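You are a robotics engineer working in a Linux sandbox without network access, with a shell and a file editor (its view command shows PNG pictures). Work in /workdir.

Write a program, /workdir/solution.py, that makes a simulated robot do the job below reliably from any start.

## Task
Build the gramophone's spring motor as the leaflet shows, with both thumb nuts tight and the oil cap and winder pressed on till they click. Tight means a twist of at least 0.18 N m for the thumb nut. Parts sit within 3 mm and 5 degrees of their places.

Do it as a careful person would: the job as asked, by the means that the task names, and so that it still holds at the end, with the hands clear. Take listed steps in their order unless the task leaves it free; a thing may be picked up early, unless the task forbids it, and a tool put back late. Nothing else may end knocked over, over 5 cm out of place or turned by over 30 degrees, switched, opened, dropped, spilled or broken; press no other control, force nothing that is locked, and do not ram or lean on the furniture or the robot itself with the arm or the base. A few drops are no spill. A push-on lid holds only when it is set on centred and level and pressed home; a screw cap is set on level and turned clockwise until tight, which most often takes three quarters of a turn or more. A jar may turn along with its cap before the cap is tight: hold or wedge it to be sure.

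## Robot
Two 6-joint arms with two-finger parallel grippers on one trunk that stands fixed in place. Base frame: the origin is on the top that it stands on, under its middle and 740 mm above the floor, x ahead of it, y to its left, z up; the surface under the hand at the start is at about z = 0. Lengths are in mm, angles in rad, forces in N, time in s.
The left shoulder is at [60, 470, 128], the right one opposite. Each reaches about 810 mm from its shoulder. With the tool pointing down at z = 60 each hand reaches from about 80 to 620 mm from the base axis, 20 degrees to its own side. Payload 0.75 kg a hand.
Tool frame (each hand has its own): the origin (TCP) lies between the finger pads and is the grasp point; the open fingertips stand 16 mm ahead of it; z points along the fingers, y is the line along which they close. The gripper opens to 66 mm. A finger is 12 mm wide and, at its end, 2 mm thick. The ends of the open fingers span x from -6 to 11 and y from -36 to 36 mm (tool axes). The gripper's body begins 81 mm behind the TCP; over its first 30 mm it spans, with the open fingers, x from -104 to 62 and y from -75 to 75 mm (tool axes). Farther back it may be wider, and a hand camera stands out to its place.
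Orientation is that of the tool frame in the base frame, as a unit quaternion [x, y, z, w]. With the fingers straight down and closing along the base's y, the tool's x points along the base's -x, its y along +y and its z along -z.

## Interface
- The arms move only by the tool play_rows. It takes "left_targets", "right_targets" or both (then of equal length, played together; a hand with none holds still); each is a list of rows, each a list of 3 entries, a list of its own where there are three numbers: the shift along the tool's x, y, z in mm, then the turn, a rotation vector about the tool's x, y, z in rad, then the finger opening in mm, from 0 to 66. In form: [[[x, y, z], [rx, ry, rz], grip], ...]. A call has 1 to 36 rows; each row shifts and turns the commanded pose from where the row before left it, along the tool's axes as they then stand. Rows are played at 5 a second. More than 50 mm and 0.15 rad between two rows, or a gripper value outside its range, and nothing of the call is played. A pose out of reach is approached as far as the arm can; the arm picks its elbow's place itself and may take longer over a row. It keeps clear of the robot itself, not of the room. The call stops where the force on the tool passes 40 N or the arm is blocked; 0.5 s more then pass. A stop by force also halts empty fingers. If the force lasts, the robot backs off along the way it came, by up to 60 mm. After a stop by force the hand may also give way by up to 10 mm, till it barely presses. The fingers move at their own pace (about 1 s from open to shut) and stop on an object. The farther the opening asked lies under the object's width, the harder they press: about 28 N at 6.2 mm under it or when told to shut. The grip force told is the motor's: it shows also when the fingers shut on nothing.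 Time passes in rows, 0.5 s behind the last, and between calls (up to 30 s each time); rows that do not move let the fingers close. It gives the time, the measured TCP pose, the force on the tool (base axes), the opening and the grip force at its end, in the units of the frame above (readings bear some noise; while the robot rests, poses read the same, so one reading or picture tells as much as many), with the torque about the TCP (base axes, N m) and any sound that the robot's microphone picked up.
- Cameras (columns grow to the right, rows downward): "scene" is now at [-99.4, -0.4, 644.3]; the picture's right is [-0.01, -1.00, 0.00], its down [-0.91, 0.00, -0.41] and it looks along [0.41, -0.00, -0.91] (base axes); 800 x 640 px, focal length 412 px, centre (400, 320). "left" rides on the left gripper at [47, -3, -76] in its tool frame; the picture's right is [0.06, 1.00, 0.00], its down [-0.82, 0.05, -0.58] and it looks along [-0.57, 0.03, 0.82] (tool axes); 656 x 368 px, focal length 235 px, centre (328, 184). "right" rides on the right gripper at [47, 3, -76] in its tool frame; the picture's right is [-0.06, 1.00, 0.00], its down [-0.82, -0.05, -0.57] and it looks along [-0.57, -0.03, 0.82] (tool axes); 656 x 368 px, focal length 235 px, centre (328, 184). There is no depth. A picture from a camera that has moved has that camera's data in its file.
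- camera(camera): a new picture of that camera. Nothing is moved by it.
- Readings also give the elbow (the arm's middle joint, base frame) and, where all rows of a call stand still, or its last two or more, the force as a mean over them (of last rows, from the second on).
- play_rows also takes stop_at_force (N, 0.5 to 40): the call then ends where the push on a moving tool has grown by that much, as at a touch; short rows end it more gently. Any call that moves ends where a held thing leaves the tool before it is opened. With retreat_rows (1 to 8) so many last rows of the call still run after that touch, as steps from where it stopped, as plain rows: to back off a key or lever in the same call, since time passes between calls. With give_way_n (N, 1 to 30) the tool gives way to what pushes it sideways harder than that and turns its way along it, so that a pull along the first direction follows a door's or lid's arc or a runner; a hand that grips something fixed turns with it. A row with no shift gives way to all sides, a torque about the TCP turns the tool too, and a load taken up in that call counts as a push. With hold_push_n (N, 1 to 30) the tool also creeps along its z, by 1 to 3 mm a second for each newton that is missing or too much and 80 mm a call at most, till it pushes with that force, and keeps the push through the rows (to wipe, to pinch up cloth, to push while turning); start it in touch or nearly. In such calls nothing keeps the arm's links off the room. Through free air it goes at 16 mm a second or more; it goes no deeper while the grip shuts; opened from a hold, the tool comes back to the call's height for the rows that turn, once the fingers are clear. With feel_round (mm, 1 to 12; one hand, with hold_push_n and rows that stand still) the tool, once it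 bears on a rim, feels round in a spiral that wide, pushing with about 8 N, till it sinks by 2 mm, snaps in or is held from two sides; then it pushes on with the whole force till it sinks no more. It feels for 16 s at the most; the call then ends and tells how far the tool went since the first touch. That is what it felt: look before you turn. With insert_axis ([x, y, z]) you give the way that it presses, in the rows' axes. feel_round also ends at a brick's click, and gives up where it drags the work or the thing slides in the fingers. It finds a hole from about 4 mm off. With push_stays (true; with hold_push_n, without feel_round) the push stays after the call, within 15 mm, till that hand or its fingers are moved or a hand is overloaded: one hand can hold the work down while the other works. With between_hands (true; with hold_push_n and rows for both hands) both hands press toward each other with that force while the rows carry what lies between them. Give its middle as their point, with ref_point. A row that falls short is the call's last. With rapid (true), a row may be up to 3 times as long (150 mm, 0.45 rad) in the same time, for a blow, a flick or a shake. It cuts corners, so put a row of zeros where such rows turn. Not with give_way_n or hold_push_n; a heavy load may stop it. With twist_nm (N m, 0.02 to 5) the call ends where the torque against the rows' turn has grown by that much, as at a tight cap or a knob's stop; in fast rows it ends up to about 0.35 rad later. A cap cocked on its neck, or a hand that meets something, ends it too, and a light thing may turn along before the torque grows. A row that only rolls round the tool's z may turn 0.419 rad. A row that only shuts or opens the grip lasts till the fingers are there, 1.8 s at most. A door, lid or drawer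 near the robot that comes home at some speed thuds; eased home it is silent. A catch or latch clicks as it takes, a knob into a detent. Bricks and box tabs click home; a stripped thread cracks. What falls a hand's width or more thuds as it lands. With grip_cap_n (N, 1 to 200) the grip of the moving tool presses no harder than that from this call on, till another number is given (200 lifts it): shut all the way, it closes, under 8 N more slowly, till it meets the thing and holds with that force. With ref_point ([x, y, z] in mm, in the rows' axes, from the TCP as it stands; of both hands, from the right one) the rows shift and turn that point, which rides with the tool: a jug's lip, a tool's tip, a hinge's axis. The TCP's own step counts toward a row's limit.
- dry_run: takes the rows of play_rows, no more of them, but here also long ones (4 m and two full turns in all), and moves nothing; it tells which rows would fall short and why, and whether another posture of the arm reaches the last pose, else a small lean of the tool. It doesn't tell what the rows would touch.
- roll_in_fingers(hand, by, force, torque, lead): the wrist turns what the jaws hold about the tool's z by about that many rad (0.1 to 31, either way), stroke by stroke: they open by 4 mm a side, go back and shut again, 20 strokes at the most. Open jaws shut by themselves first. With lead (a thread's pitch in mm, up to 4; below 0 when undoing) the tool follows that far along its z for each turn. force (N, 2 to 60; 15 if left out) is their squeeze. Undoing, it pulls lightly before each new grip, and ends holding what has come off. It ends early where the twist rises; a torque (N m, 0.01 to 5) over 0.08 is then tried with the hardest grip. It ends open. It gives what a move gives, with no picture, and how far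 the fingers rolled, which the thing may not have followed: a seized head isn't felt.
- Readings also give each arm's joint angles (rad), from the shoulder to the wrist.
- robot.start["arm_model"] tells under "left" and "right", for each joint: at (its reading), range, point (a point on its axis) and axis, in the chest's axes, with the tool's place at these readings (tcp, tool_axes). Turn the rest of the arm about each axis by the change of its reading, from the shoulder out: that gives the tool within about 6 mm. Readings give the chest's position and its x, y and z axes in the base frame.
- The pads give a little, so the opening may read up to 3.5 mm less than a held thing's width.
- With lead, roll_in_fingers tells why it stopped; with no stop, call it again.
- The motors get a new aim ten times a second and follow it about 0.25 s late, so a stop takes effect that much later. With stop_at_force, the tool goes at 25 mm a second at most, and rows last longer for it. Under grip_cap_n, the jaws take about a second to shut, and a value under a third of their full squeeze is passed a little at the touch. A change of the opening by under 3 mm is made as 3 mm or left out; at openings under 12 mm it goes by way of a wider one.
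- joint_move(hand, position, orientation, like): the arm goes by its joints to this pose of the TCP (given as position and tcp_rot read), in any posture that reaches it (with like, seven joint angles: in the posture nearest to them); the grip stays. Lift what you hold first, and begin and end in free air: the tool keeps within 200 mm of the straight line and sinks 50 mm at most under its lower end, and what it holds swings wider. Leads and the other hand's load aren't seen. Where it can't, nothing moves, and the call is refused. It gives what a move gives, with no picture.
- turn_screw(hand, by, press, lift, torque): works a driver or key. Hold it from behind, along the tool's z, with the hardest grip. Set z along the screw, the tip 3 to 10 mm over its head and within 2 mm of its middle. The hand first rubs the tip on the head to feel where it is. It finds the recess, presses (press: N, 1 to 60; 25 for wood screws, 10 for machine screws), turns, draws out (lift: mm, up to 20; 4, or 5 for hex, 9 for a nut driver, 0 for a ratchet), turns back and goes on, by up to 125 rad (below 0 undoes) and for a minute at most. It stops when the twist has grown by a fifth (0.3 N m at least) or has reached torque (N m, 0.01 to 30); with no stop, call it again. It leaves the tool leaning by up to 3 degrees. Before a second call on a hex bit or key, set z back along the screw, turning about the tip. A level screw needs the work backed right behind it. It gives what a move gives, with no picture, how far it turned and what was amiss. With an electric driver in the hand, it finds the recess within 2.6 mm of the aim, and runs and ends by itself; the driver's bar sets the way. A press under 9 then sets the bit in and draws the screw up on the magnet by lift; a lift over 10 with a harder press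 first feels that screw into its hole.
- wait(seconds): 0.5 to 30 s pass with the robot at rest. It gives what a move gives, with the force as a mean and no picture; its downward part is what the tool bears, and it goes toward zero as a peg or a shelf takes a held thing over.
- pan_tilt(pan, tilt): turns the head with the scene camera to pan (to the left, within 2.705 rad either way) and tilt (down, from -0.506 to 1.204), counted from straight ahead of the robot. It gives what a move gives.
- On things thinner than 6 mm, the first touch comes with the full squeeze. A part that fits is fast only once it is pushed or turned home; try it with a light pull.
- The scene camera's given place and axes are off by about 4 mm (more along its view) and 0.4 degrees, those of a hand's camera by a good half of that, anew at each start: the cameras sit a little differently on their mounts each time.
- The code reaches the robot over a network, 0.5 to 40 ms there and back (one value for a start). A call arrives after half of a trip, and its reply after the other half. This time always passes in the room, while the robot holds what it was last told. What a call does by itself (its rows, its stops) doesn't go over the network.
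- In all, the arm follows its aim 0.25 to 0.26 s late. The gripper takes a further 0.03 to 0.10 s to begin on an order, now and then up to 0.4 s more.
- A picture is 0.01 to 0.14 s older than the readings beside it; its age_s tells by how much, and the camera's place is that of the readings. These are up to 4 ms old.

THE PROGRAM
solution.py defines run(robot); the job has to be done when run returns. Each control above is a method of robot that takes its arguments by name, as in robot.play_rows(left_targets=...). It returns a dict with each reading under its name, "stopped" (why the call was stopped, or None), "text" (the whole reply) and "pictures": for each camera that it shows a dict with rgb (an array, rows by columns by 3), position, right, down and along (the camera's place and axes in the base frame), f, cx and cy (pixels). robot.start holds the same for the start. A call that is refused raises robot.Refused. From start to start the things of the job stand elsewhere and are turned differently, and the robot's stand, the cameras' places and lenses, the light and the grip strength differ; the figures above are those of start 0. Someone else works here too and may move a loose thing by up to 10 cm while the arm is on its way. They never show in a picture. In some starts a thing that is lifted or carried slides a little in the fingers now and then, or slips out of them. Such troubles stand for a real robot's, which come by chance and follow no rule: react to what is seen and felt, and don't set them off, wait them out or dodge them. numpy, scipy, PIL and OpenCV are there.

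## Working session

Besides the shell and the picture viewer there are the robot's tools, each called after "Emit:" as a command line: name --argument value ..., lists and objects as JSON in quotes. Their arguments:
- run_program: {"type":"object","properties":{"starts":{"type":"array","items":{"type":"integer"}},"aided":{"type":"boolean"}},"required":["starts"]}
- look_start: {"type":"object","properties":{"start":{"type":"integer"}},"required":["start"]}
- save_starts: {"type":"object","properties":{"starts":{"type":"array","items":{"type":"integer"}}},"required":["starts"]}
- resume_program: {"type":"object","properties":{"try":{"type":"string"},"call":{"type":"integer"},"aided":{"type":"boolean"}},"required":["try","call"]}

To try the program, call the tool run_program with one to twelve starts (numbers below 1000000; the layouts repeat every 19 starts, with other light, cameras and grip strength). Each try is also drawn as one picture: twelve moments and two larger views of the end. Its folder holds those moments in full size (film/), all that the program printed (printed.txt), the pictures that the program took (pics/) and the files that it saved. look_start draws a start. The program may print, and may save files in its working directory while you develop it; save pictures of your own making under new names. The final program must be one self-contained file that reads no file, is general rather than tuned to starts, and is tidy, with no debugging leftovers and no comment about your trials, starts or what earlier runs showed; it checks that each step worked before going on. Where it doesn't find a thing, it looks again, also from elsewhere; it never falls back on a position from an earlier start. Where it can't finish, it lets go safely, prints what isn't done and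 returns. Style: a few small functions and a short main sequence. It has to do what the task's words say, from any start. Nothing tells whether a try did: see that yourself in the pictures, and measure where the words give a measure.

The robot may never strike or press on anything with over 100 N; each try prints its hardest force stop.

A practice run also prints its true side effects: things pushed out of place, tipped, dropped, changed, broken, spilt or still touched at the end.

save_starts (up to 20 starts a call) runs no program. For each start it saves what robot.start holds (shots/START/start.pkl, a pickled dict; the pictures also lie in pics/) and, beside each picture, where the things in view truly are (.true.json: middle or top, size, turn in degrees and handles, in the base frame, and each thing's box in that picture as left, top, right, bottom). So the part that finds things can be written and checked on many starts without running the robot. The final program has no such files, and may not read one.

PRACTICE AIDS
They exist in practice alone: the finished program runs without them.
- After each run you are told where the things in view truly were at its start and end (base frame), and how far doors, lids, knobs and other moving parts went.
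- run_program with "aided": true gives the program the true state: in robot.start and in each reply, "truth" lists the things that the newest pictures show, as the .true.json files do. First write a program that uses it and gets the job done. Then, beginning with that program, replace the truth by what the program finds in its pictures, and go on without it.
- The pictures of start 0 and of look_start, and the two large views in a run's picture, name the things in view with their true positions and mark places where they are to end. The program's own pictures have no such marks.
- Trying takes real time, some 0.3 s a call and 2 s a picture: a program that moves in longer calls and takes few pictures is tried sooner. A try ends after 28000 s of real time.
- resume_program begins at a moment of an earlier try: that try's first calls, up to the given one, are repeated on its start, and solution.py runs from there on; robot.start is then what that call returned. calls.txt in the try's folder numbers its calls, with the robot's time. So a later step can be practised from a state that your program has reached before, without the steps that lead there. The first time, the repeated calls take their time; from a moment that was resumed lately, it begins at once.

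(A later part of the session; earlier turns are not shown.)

```bash
cd /workdir; cat core.py parts.py
```

```text
from collections import namedtuple

import cv2
import numpy as np
from scipy.optimize import linear_sum_assignment
from scipy.spatial.transform import Rotation

inv = np.linalg.inv
norm = np.linalg.norm
X, Y, Z = np.eye(3)
LOG, PICS = [], []  #dev
def note(*a):  #dev
    LOG.append(' '.join(str(np.round(x, 2 if np.ndim(x) == 0 else 1)) if isinstance(x, (float, np.floating, np.ndarray)) else str(x) for x in a))  #dev


class Setback(Exception):
    """A step didn't go as planned."""


# ---------------------------------------------------------------- geometry

def pose(position=(0, 0, 0), turn=(0, 0, 0)):
    """A 4x4 pose from a position and a rotation vector."""
    T = np.eye(4)
    T[:3, :3] = cv2.Rodrigues(np.array(turn, float))[0]
    T[:3, 3] = position
    return T


def turn_of(T):
    return Rotation.from_matrix(T[:3, :3]).as_rotvec()


def twist(x):
    return pose(x[:3], x[3:])


def twist_of(T):
    return np.r_[T[:3, 3], turn_of(T)]


def gap(a, b):
    """Shift and turn, in world axes, that lead from pose a to pose b."""
    return np.r_[b[:3, 3] - a[:3, 3], turn_of(b @ inv(a))]


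def moved(T, shift=(0, 0, 0), turn=(0, 0, 0)):
    """T shifted, and turned about its own origin, in world axes."""
    out = pose(turn=turn) @ T
    out[:3, 3] = T[:3, 3] + shift
    return out


def between(a, b, step, turn_step=0.13):
    """Evenly spaced poses on the straight way from a to b, b included."""
    d = gap(a, b)
    n = int(np.ceil(max(norm(d[:3]) / step, norm(d[3:]) / turn_step, 1)))
    return [moved(a, d[:3] * i / n, d[3:] * i / n) for i in range(1, n + 1)]


def apply(T, points):
    return np.asarray(points) @ T[:3, :3].T + T[:3, 3]


def unit(v):
    return v / (norm(v, axis=-1, keepdims=True) + 1e-12)


def heading(v):
    return np.arctan2(v[1], v[0])


def wrap(angle):
    return (angle + np.pi) % (2 * np.pi) - np.pi


def minimise(misses, x, rounds=4):
    """Gauss-Newton steps that give little weight to stray misses."""
    for _ in range(rounds):
        r = misses(x)
        J = np.transpose([(misses(x + 1e-3 * e) - r) / 1e-3 for e in np.eye(len(x))])
        weight = 1 / np.sqrt(1 + (r / max(2, 2 * np.median(abs(r)))) ** 2)
        x = x - np.linalg.lstsq(J * weight[:, None], r * weight, rcond=None)[0]
    return x


def yaw_of(tool):
    """The heading along which a hand's camera looks."""
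    return heading(tool[:3, 1]) - np.pi / 2


def at_height(T, z):
    return moved(T, Z * (z - T[2, 3]))


def hand_down(position, yaw):
    """Tool pose with the fingers down and the camera looking along yaw."""
    return pose(position, Z * yaw) @ pose(turn=Y * np.pi)


# ---------------------------------------------------------------- outlines
# An outline is an array with a row for each edge point: position, tangent and polarity
# (+1 or -1: which side is the brighter; 0: either).

def line(a, b, polarity, spacing=2.0, span=(0.06, 0.94)):
    a, b = np.array(a, float), np.array(b, float)
    t = np.linspace(*span, max(3, int(norm(b - a) / spacing)))[:, None]
    return np.c_[a + (b - a) * t, np.tile([*unit(b - a), polarity], (len(t), 1))]


def circle(centre, radius, polarity):
    a = np.linspace(0, 2 * np.pi, int(np.clip(radius * 4, 20, 64)), endpoint=False)
    c, s = np.cos(a), np.sin(a)
    return np.c_[centre + radius * np.c_[c, s, 0 * a], -s, c, 0 * a, polarity + 0 * a]


def corners(x0, x1, y0, y1, z):
    return np.array([[x0, y0, z], [x1, y0, z], [x1, y1, z], [x0, y1, z]], float)


def sides(polygon):
    return zip(polygon, np.roll(polygon, -1, 0))


PLATE_TOP = 18.0
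LABEL = corners(-51.2, -32.8, -50.4, 50.4, PLATE_TOP + 0.4)
FINGER = np.array([[18.95, 24.96, -36.55], [8.93, 0.25, 15.75], [-0.98, -0.07, 14.92], [-31.33, 8.44, -67.47]])


def bed_outline(eye, rounding=3.0):
    """The bright label and the dark plate's rounded silhouette, but for sides that are seen against their own shadow."""
    edges = [line(a, b, -1) for a, b in sides(LABEL)]
    for a, b in sides(corners(rounding - 55, 55 - rounding, rounding - 115, 115 - rounding, PLATE_TOP - rounding)):
        outward = unit((a + b) * [1, 1, 0])
        if (eye - a) @ (outward - 0.15 * Z) < 0:
            wall = Z * (10 - 2 * rounding) * ((eye - a) @ outward > rounding)
            tangent = unit(np.cross(b - a, eye - a + wall))
            shift = rounding * tangent * np.sign(tangent @ outward) - wall
            edges.append(line(a + shift, b + shift, 1, 3.0, (0.03, 0.97)))
    return np.vstack(edges)


def finger_points(opening):
    return [(FINGER + Y * opening / 2) * [1, side, 1] for side in (1, -1)]


def finger_outline(opening):
    spans = (0.3, 0.93), (0.25, 0.8), (0.05, 0.85)
    return np.vstack([line(f[i], f[i + 1], side, 2.0, spans[i])
                      for side, f in zip((1, -1), finger_points(opening)) for i in range(3)])


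# ---------------------------------------------------------------- pictures

class View:
    """A picture, the pose of its camera, and which of its pixels are free to be used."""

    def __init__(self, picture, camera):
        self.rgb, self.f, self.camera = picture["rgb"], picture["f"], camera
        self.centre = np.array([picture["cx"], picture["cy"]]) - 0.5
        self.smooth = cv2.GaussianBlur(self.rgb.astype(np.float32), (0, 0), 0.7)
        self.free = np.zeros(self.rgb.shape[:2], np.uint8)
        self.free[1:-1, 1:-1] = 1
        self.maps = None

    def pixels(self, points):
        p = apply(inv(self.camera), points)
        return p[..., :2] / np.maximum(p[..., 2:], 5) * self.f + self.centre

    def hide(self, polygon, margin=2):
        polygon = np.int32(np.clip(polygon, -3000, 3000).round())
        cv2.fillPoly(self.free, [polygon], 0)
        cv2.polylines(self.free, [polygon], True, 0, 2 * margin)

    def sample(self, image, at):
        at = at.astype(np.float32)
        return cv2.remap(image, at[..., 0], at[..., 1], cv2.INTER_LINEAR)

    def traced(self, T, outline):
        """Pixels and pixel normals of an outline at pose T."""
        at = self.pixels(apply(T, outline[:, :3]))
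        along = unit(self.pixels(apply(T, outline[:, :3] + 0.1 * outline[:, 3:6])) - at)
        return at, along[:, ::-1] * [-1, 1]

    def contrast(self, at, normals, polarity):
        """Strength of the edge across each normal; nan where the picture isn't free."""
        step = self.sample(self.smooth, at + normals) - self.sample(self.smooth, at - normals)
        strength = np.where(polarity == 0, norm(step, axis=-1) / 1.5, polarity * step[..., :2].mean(-1))
        free = self.sample(self.free.astype(np.float32), at) > 0.99
        return np.where(free, strength, np.nan)

    def edges(self, T, outline, reach):
        """The best edge within reach of each outline point: pixels, normals and weights."""
        at, normals = self.traced(T, outline)
        s = np.arange(-reach - 2, reach + 2.1, 0.5)
        strength = self.contrast(at[:, None] + normals[:, None] * s[:, None], normals[:, None], outline[:, 6:])
        padded = np.nan_to_num(strength)
        peak = (padded >= np.roll(padded, 1, 1)) & (padded >= np.roll(padded, -1, 1))
        rating = peak * np.sqrt(np.maximum(padded, 0)) * np.exp(-0.5 * (s / reach) ** 2)
        best = rating[:, 4:-4].argmax(1) + 4
        rows = np.arange(len(at))
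        near = strength[rows[:, None], best[:, None] + np.arange(-2, 3)]
        usable = np.isfinite(near).all(1) & (rating[rows, best] > 0)
        near = np.nan_to_num(near)
        hump = np.maximum(near - 0.6 * near[:, 2:3], 0)
        offset = s[best] + hump @ np.arange(-1, 1.1, 0.5) / (hump.sum(1) + 1e-9)
        weight = usable * np.clip((near[:, 2] - 4) / 16, 0, 1)
        return at + normals * offset[:, None], normals, weight, np.isfinite(strength[:, len(s) // 2])


def slide(view, T, outline, reach):
    """T, shifted across the line of sight to where the outline best meets the picture's edges."""
    points = outline(apply(inv(T), view.camera[:3, 3]))
    at, normals = view.traced(T, points)
    s = np.linspace(-reach, reach, 2 * int(reach / 1.5) + 1)
    shifts = np.stack(np.meshgrid(s, s), -1).reshape(-1, 2)
    strength = view.contrast(at[:, None] + shifts, normals[:, None], points[:, 6:])
    best = shifts[np.clip(np.nan_to_num(strength, nan=8), 0, 30).sum(0).argmax()]
    depth = np.median(apply(inv(view.camera) @ T, points[:, :3])[:, 2])
    return moved(T, view.camera[:3, :2] @ best * depth / view.f)


def fit(view, prior, outline, spread, reaches=(6, 4, 3, 2, 2), start=None):
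    """Fits an outline to the picture. Gives its pose, the information gained and the share of it found."""
    stiffness = np.diag(1 / np.array(spread, float) ** 2)
    T = prior if start is None else start
    for reach in reaches:
        points = outline(apply(inv(T), view.camera[:3, 3]))
        targets, normals, weight, visible = view.edges(T, points, reach)
        for softness in (0.6, 0.4, 0.25, 0.25):
            local = inv(view.camera) @ T
            p = apply(local, points[:, :3])
            p[:, 2] = np.maximum(p[:, 2], 5)
            miss = ((p[:, :2] / p[:, 2:] * view.f + view.centre - targets) * normals).sum(1)
            g = np.c_[normals, -(normals * p[:, :2]).sum(1) / p[:, 2]] * view.f / p[:, 2:] @ local[:3, :3]
            J = np.c_[g, np.cross(points[:, :3], g)]
            w = weight / (1 + (miss / (reach * softness * 1.5)) ** 2) ** 2 / (0.5 * reach) ** 2
            information = J.T @ (J * w[:, None])
            pull = J.T @ (w * miss) + stiffness @ twist_of(inv(prior) @ T)
            T = T @ twist(-np.linalg.solve(information + stiffness, pull))
    found = (weight * (abs(miss) < 1)).sum() / max(visible.sum(), 0.2 * len(points))
    return T, information, found


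# ---------------------------------------------------------------- the arms

JOINTS = [0, 1, 3, 4, 5, 6]


def reading_pose(reply, side):
    return pose(reply[side + "_position"], Rotation.from_quat(reply[side + "_tcp_rot"]).as_rotvec())


def camera_pose(picture):
    T = pose(picture["position"])
    T[:3, :3] = Rotation.from_matrix(np.c_[picture["right"], picture["down"], picture["along"]]).as_matrix()
    return T


class Arm:
    """One arm with its hand camera. Poses are true ones: the joints' zero errors are taken out."""

    def __init__(self, robot, side):
        self.robot, self.side = robot, side
        model, chest = robot.start["arm_model"][side], np.array(robot.start["chest position"])
        self.home = np.array(model["at"])[JOINTS]
        self.points = np.array(model["point"])[JOINTS] + chest
        self.axes = unit(np.array(model["axis"])[JOINTS])
        self.limits = np.array(model["range"])[JOINTS]
        self.tool = pose(model["tcp"] + chest, Rotation.from_matrix(np.transpose(model["tool_axes"])).as_rotvec())
        self.shoulder = self.points[1]
        self.sign = np.sign(self.shoulder[1])
        self.mount = inv(reading_pose(robot.start, side)) @ camera_pose(robot.start["pictures"][side])
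        self.zero = np.zeros(6)
        self.held, self.hold, self.width, self.rest = None, None, None, None
        self.sounds, self.elbow_room = "", 25.0
        self.read(robot.start)
        self.aim, self.grip = self.q + self.friction(self.q)[0], 66.0

    def chain(self, q):
        """Tool pose and Jacobian at true joint angles q."""
        T, axes, points = np.eye(4), [], []
        for axis, point, angle in zip(self.axes, self.points, q - self.home):
            axes.append(T[:3, :3] @ axis)
            points.append(apply(T, point))
            turn = pose(turn=axis * angle)
            turn[:3, 3] = point - turn[:3, :3] @ point
            T = T @ turn
        T = T @ self.tool
        return T, np.vstack([np.cross(axes, T[:3, 3] - points).T, np.transpose(axes)])

    def solve(self, goal, q=None):
        """True joint angles for a pose, near q or else in the plainest posture; None if it is out of reach."""
        if q is None:
            outward = unit((apply(goal, -200 * Z) - self.shoulder) * [1, 1, 0])
            pitch = np.arctan2(goal[:3, 2] @ outward, -goal[2, 2])
            swing, roll = self.sign * np.array([-heading(outward), wrap(yaw_of(goal) - heading(outward))])
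            q = np.array([swing, 0.1, 1.6, 0, 1.44 - pitch, roll])
        for _ in range(25):
            T, J = self.chain(q)
            miss = gap(T, goal)
            if norm(miss * [1, 1, 1, 200, 200, 200]) < 0.01:
                inside = (q > self.limits[:, 0] + 0.05) & (q < self.limits[:, 1] - 0.05)
                return q if inside.all() else None
            change = np.linalg.lstsq(J, miss, rcond=None)[0]
            q = q + change / max(1, abs(change).max() / 0.3)
        return None

    def elbow_fits(self, q):
        """Whether the elbow, which swings out behind the shoulder when the hand is near, keeps within its room."""
        swing, lift = (pose(turn=axis * angle) for axis, angle in zip(self.axes[:2], q - self.home))
        return self.sign * apply(swing @ lift, self.points[2] - self.shoulder)[1] < self.elbow_room

    def friction(self, q):
        """Middle and half width of the band within which a joint's aim can lie without moving it."""
        load = norm((self.chain(q)[0][:3, 3] - self.shoulder)[:2]) / 490
        return np.array([[0, -19.5 * load, -4.5, 0, 0, 0], [3, 15.5 * load, 5, 4, 4, 4]]) / 1000

    def read(self, reply):
        q = np.array(reply[self.side + "_joint angles"])[JOINTS]
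        T, J = self.chain(q)
        miss = reply[self.side + "_position"] - T[:3, 3]
        self.q = q + J[:3].T @ np.linalg.solve(J[:3] @ J[:3].T + 200 ** 2 * np.eye(3), miss)
        self.opening = reply[self.side + "_opening"]
        self.sounds += str(reply.get("heard") or "")
        self.force = np.array(reply[self.side + "_contact_force"])  #dev
        self.reply = reply  #dev
        if reply.get("heard"): note('HEARD', reply["heard"])  #dev

    @property
    def pose(self):
        return self.chain(self.q + self.zero)[0]

    def aim_for(self, q, change):
        """The aim that brings the joints to true angles q when they get there by the given change."""
        middle, half = self.friction(q)
        return q - self.zero + middle + half * np.clip(change / 0.002, -1, 1)

    def sync(self, aim=None):
        """Gives the motors an absolute aim, by default the present pose, so that rows start from a known one."""
        self.aim = self.aim_for(self.q + self.zero, 0) if aim is None else aim
        T = self.chain(self.aim)[0]
        try:
            self.read(self.robot.joint_move(
                hand=self.side, position=T[:3, 3].tolist(), like=np.insert(self.aim, 2, 0).tolist(),
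                orientation=Rotation.from_matrix(T[:3, :3]).as_quat().tolist()))
        except self.robot.Refused as refusal:
            note('sync refused', refusal)  #dev
            self.aim = self.q

    def rows(self, aims, step, turn_step):
        poses = [self.chain(self.aim)[0]]
        for aim in aims:
            poses += between(poses[-1], self.chain(aim)[0], step, turn_step)
        steps = [inv(a) @ b for a, b in zip(poses, poses[1:])]
< truncated lines 356-441 >
...9) + extra])
            extra += (abs(self.q - before) < 0.4 * abs(wanted)) * np.sign(wanted) * 0.0015
        if n == tries - 1: note('settle gave up', miss[:3])  #dev

    def sink(self, depth):
        """Lowers the tool by the shoulder alone, so that the other joints stay as they have settled."""
        lever = -self.chain(self.q + self.zero)[1][2, 1]
        aim = self.aim.copy()
        aim[1] = self.q[1] + self.friction(self.q)[:, 1].sum()
        self.play([aim + np.eye(6)[1] * d / lever for d in np.linspace(0, depth, int(depth / 4) + 2)[1:]])

    def set_grip(self, opening, force=200):
        self.grip = float(np.clip(opening, 0, 66))
        self.play([self.aim], grip_cap_n=force)

    def look(self):
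        """The hand camera's picture, without the fingers."""
        reply, tool = self.robot.camera(camera=self.side), self.pose
        view = View(reply["pictures"][self.side], tool @ self.mount)
        for a, b, c, d in (view.pixels(apply(tool, f)) for f in finger_points(self.opening)):
            knuckle = a + (b - a) * 0.25
            edge = knuckle + (knuckle - view.centre) * [9, 0]
            view.hide(np.array([d, c, b, knuckle, edge, [edge[0], d[1] + 99]]))
        PICS.append(dict(tag=str(LOG[-1:])[:60], side=self.side, rgb=view.rgb, camera=view.camera, tool=self.pose, q=self.q, opening=self.opening, truth=reply.get('truth'), free=view.free.copy(), hold=self.hold, held=self.held))  #dev
        LOG.append(f'   #{len(PICS) - 1}')  #dev
        return view

    def find_fingers(self):
        """Corrects the camera's place on the hand by the fingers that it sees."""
        view = View(self.robot.camera(camera=self.side)["pictures"][self.side], self.mount)
        T, _, found = fit(view, np.eye(4), lambda eye: finger_outline(self.opening),
                          [3, 3, 3, 0.003, 0.003, 0.003], (14, 10, 6, 4, 2, 2))
        if found > 0.5:
            self.mount = inv(T) @ self.mount
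        note('fingers', found, T[:3, 3])  #dev
from core import *

# ---------------------------------------------------------------- the parts
# A shape is a list of convex pieces, each a material and a cloud of points.

def ring(radius, z):
    return circle([0, 0, z], radius, 0)[:, :3]


def drum(material, radius, bottom, top, top_radius=None):
    return material, np.vstack([ring(radius, bottom), ring(top_radius or radius, top)])


def block(material, half_x, half_y, bottom, top):
    return material, np.vstack([corners(-half_x, half_x, -half_y, half_y, z) for z in (bottom, top)])


def face(material, radius, z):
    return material, ring(radius, z)


def bore(height, radius=3.4):
    return [face("hole", radius, -0.01), face("hole", radius, height + 0.02)]


def placed(piece, position, turn=(0, 0, 0)):
    return piece[0], apply(pose(position, turn), piece[1])


def ball(position, radius):
    return "steel", position + radius * np.vstack([ring(np.cos(a), np.sin(a)) for a in np.linspace(-1.3, 1.3, 7)])


POSTS = np.array([[0, 90.5, 90], [0, 45.3, 85], [0, 9, 68], [0, -23.3, 95], [0, -53.5, 79], [0, -90.5, 90]])

SHAPES = {
    "fibre wheel": [drum("mirror", 5.5, 0, 5), drum("red", 22.8, 5, 11), drum("mirror", 5.5, 11, 25),
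                    drum("mirror", 8.6, 25, 38), face("steel", 8.4, 38.01), *bore(38, 3.1)],
    "spring barrel": [drum("dark", 23.7, 0, 19), drum("brass", 27.8, 19, 25), *bore(25, 3.1)],
    "ratchet": [drum("dark", 10.5, 0, 15), face("dark", 10.4, 15.01), *bore(15, 3.1)],
    "brass wheel": [drum("mirror", 6, 0, 17), drum("mirror", 8.6, 17, 27), drum("brass", 22.8, 27, 32),
                    drum("brass", 7.5, 32, 40.5), *bore(40.5)],
    "governor": [drum("mirror", 6.7, 0, 13), drum("mirror", 4.8, 13, 31), drum("brass", 8.5, 31, 40.5), *bore(40.5),
                 *[ball([11.5 * np.cos(a), 11.5 * np.sin(a), 22], 4.5) for a in np.radians([90, 210, 330])]],
    "pillar": [drum("mirror", 9, 0, 42), face("steel", 8.8, 42.01), *bore(42)],
    "rubber cushion": [drum("red", 9.8, 0, 9), *bore(9)],
    "thumb nut": [drum("brass", 12.7, 0, 13), *bore(13, 3.1)],
    "turntable hub": [drum("mirror", 15, 0, 9), drum("steel", 15, 9, 11.5, 7.5), drum("mirror", 7.5, 11.5, 17, 6.5), *bore(17)],
    "oil cap": [drum("cream", 8, 0, 14), drum("white", 8, 14, 17, 5.5), face("hole", 3.1, -0.01)],
    "winder": [drum("brass", 9, 0, 18), face("hole", 3.2, -0.01), block("brass", 13, 2.2, 18.3, 33.5),
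               *[placed(drum("brass", 10.2, -2.2, 2.2), [x, 0, 28.8], X * np.pi / 2) for x in (-13.2, 13.2)]],
    "motor bridge": [block("green", 105, 14, 0, 9), *[placed(face("hole", 3.7, 9.02), [y, 0, 0]) for y in POSTS[:, 1]]],
    "motor bed": [block("dark", 55, 115, 8, PLATE_TOP), ("brass", LABEL)],
}
CLOUDS = {name: np.vstack([points for _, points in shape]) for name, shape in SHAPES.items()}
HEIGHTS = {name: points[:, 2].max() for name, points in CLOUDS.items()}
SMALL_PARTS = [name for name, points in CLOUDS.items() if np.ptp(points) < 100]
Thing = namedtuple("Thing", "name pose score")

# How each part may lie when it doesn't stand: the tilt of its axis in degrees.
TILTS = {"governor": [90], "brass wheel": [61, 180], "fibre wheel": [116], "winder": [108], "pillar": [90]}

# The headings to try for standing parts that aren't round.
UPRIGHT_YAWS = {"governor": (0, 0.7, 1.4), "winder": np.arange(0, 3, 0.52), "motor bed": (-0.3, 0, 0.3)}


def upright(T):
    return T[2, 2] > 0.95


def has_heading(name, T):
    """Whether a turn about the upright makes a difference to a part at pose T."""
    return name in ("winder", "motor bridge") or abs(T[2, 2]) < 0.95


def middle(name, T):
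    return apply(T, Z * HEIGHTS[name] / 2)


def resting(name, spot, tilt, yaw):
    """The pose of a part that rests on the table or a ledge with its middle over a spot."""
    T = pose(turn=Z * yaw) @ pose(turn=X * np.radians(tilt))
    T[:3, 3] = spot - np.r_[middle(name, T)[:2], apply(T, CLOUDS[name])[:, 2].min() if tilt else 0]
    return T


# ---------------------------------------------------------------- finding parts

# How telling each material is, and the ranges of its log brightness, redness and blueness against the table top.
MATERIALS = {
    "table": (0, [[-0.5, -0.05, -0.1], [0.2, 0.05, 0.06]]),
    "wood": (0, [[-0.9, 0.09, -0.45], [0.12, 0.32, -0.08]]),
    "plate": (0, [[-9, -0.6, -0.35], [-0.5, 0.3, 9]]),
    "brass": (1, [[-2.2, -0.02, -9], [0.6, 0.28, -0.38]], [[0.05, -0.02, -9], [0.9, 0.14, -0.12]]),
    "red": (1, [[-9, 0.35, -9], [0, 9, 9]]),
    "green": (1, [[-9, -9, -9], [0, -0.25, 9]]),
    "dark": (1, [[-9, -0.4, -0.2], [-0.9, 0.2, 9]]),
    "hole": (0.7, [[-9, -9, -9], [-1.1, 9, 9]]),
    "steel": (1, [[-1.7, -0.3, 0.08], [9, 0.15, 9]]),
    "mirror": (0.5, [[-1.8, -0.2, -0.5], [-0.33, 0.5, 9]], [[-1.8, -0.2, 0.1], [9, 0.1, 9]]),
    "paper": (1, [[-0.7, -0.2, 0.03], [9, 0.05, 9]]),
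    "white": (1, [[0.13, -0.08, -0.02], [9, 0.04, 0.11]]),
    "cream": (0.5, [[-0.5, -0.1, 0.03], [0.4, 0.04, 0.13]]),
}


def ground(view, pixels, z=0):
    """Where the rays of pixels meet the level z."""
    rays = np.concatenate([(pixels - view.centre) / view.f, np.ones_like(pixels[..., :1])], -1) @ view.camera[:3, :3].T
    return view.camera[:3, 3] + rays * (z - view.camera[2, 3]) / np.minimum(rays[..., 2:], -1e-3)


def edge_field(layers):
    """Cosine and sine of twice the edges' angle, and the edges' strength."""
    gx, gy = (np.array([cv2.Sobel(layer, -1, *d, scale=1 / 8) for layer in layers]) for d in ((1, 0), (0, 1)))
    power = (gx ** 2 + gy ** 2).sum(0) + 1e-9
    return (gx ** 2 - gy ** 2).sum(0) / power, (2 * gx * gy).sum(0) / power, np.sqrt(power)


def likeness(tones, material):
    insides = [np.minimum(tones - low, high - tones) for low, high in np.float32(MATERIALS[material][1:])]
    return np.max([np.clip(inside / np.float32([0.25, 0.05, 0.07]) + 0.5, 0, 1).prod(-1) for inside in insides], 0)


def pixel_grid(view):
    return np.indices(view.free.shape)[::-1].transpose(1, 2, 0).astype(float)


def tones_of(view):
    """Log brightness, redness and blueness of each pixel against the table top around it."""
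    tones = np.log(view.smooth + 8) @ np.float32([[1 / 3, 1, 0], [1 / 3, -1, -1], [1 / 3, 0, 1]])
    spots = ground(view, pixel_grid(view))
    samples = tones[(view.free > 0) & (abs(spots[..., 0] - 170) < 230) & (abs(spots[..., 1]) < 600)][::13]
    if len(samples) > 100:
        table = np.median(samples[samples[:, 0] >= np.median(samples[:, 0])], 0)
        for _ in range(5):
            table = np.average(samples, 0, 1e-9 + np.exp(-0.5 * (((samples - table) / [0.2, 0.05, 0.08]) ** 2).sum(1)))
        tones = tones - np.float32(table)
    tones = tones @ np.float32([[1, 0.1, -0.27], [0, 1, 0], [0, 0, 1]])
    plain = likeness(tones, "table") * view.free
    return tones - cv2.blur(tones * plain[..., None], (61, 61)) / (cv2.blur(plain, (61, 61))[..., None] + 0.05)


def evidence(view):
    """For each pixel: how much it looks like each material, how unlike the table, and the edge through it."""
    tones = tones_of(view)
    maps = {material: likeness(tones, material) * view.free for material in MATERIALS}
    cosine, sine, strength = edge_field(np.log(view.smooth + 8).transpose(2, 0, 1))
    weight = strength / (strength + 0.08) * view.free
    unshadowed = tones - np.clip(tones, np.float32([-0.7, 0, -0.04]), np.float32([0.1, 0.03, 0]))
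    odd = np.minimum(norm(unshadowed / np.float32([0.4, 0.22, 0.13]), axis=-1), 1) * view.free
    return dict(maps, cosine=cosine * weight, sine=sine * weight, odd=odd)


def draw(view, shape, T, margin, fine=3):
    """How much of each pixel of a window every piece covers, and the window's corner."""
    pixels = [view.pixels(apply(T, points)) for _, points in shape]
    corner = np.floor(np.vstack(pixels).min(0)).astype(int) - margin
    size = np.minimum(np.ceil(np.vstack(pixels).max(0)).astype(int) + margin + 1 - corner, 700)
    level = apply(inv(T), view.camera[:3, 3])[2]
    labels = np.zeros(size[::-1] * fine, np.uint8)
    for i in np.argsort([-abs(points[:, 2].mean() - level) for _, points in shape]):
        hull = cv2.convexHull(np.int32(((pixels[i] - corner + 0.5) * fine - 0.5) * 8))
        cv2.fillConvexPoly(labels, hull, int(i) + 1, shift=3)
    return [cv2.resize(np.float32(labels == i), size, interpolation=cv2.INTER_AREA) for i in range(len(shape) + 1)], corner


def window(image, corner, size):
    return cv2.warpAffine(image, np.float32([[1, 0, -corner[0]], [0, 1, -corner[1]]]), tuple(size), flags=cv2.INTER_NEAREST)


def templates(view, name, T, scale):
    """What a part at pose T adds to each map of evidence, and the corner of the window for it."""
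    band = int(np.ceil(1 + 2.5 * scale))
    layers, corner = draw(view, SHAPES[name], T, band + 1)
    edged = layers[:-3] if name == "winder" else layers  # the three pieces of its wings are one seamless plate
    cosine, sine, strength = edge_field([cv2.GaussianBlur(layer, (0, 0), 0.7) for layer in edged])
    out, total = {}, 1e-9
    for material in {m for m, _ in SHAPES[name]}:
        inside = sum(layer for layer, (m, _) in zip(layers[1:], SHAPES[name]) if m == material)
        around = cv2.dilate(inside, cv2.getStructuringElement(cv2.MORPH_ELLIPSE, (2 * band + 1,) * 2)) - inside
        weight = MATERIALS[material][0] * inside.sum() ** 0.4
        out[material] = weight * (inside / (inside.sum() + 1e-6) - around / (around.sum() + 1e-6))
        total += weight
    out = {material: 0.5 * template / total for material, template in out.items()}
    strength *= 0.7 / strength.sum()
    return dict(out, cosine=cosine * strength, sine=sine * strength), corner


def match(view, name, T, reach):
    """Shifts a part level, by up to reach mm, to where it best explains the picture. Gives its score and pose."""
    if view.maps is None:
        view.maps = evidence(view)
    centre = middle(name, T)
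    depth = apply(inv(view.camera), centre)[2]
    if depth < 40 or norm(view.pixels(centre) - view.centre) > 500:
        return 0.0, T
    expected, corner = templates(view, name, T, view.f / depth)
    r = int(np.ceil(reach * view.f / depth))
    scores = sum(cv2.matchTemplate(window(view.maps[key], corner - r, np.array(template.shape[::-1]) + 2 * r),
                                   np.float32(template), cv2.TM_CCORR) for key, template in expected.items())
    _, score, _, peak = cv2.minMaxLoc(cv2.resize(scores, None, fx=5, fy=5, interpolation=cv2.INTER_CUBIC))
    return score, moved(T, ground(view, view.pixels(centre) + (np.array(peak) - 2) / 5 - r, centre[2]) - centre)


def turned(name, T, angle):
    centre = pose(middle(name, T))
    return centre @ pose(turn=Z * angle) @ inv(centre) @ T


def best(matches):
    return max(matches, key=lambda m: m[0])


def refine(view, name, T):
    """A finer match that also turns the part about the upright, where that makes a difference."""
    score, T = match(view, name, T, 3)
    if name in UPRIGHT_YAWS or has_heading(name, T):
        for angle in 0.2 / 2 ** (np.arange(4) if name in SMALL_PARTS else np.arange(1, 7)):
            score, T = best([(score, T)] + [match(view, name, turned(name, T, a), 2) for a in (angle, -angle)])
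    return score, T


def refine_widely(view, name, T):
    """As refine, but a lying winder, whose three lobes look much alike, is tried all three ways round."""
    turns = (0, 2.09, -2.09) if name == "winder" and not upright(T) else (0,)
    return best(refine(view, name, match(view, name, turned(name, T, a), 6)[1] if a else T) for a in turns)


def bridge_outline(eye):
    return np.vstack([line(a, b, 0, 4.0) for a, b in sides(corners(-105, 105, -14, 14, 9))]
                     + [circle([y, 0, 9], 3.7, 0) for y in POSTS[:, 1]])


def relocate(view, name, T, reach):
    """The score and pose of a part that a close picture shows within reach of pose T."""
    if name != "motor bridge":
        return refine(view, name, match(view, name, T, reach)[1])
    start = slide(view, T, bridge_outline, 2 * reach)
    T, _, found = fit(view, T, bridge_outline, [reach, reach, 2, 0.005, 0.02, 0.05], start=start)
    return 2 * found - 1.2, T


def locate(view, name, pixel, reach, level=0, tilt=0, yaws=None):
    """The best score and pose that a part gets near a pixel, resting on a level with a given tilt."""
    rise = Z * middle(name, resting(name, np.zeros(3), tilt, 0))[2]
    spot = ground(view, pixel, level + rise[2]) - rise
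    yaws = yaws or (np.arange(0, 6.2, 0.52) if tilt % 180 else UPRIGHT_YAWS.get(name, [0]))
    return best(match(view, name, resting(name, spot, tilt, yaw), reach) for yaw in yaws)


def silhouette(view, points):
    return cv2.convexHull(np.int32(np.clip(view.pixels(points), -3000, 3000).round()))


def find_bed(view):
    """The score and pose of the motor bed, sought widely before the robot."""
    T = locate(view, "motor bed", view.pixels(200 * X), 200)[1]
    return refine(view, "motor bed", match(view, "motor bed", T, 15)[1])
```

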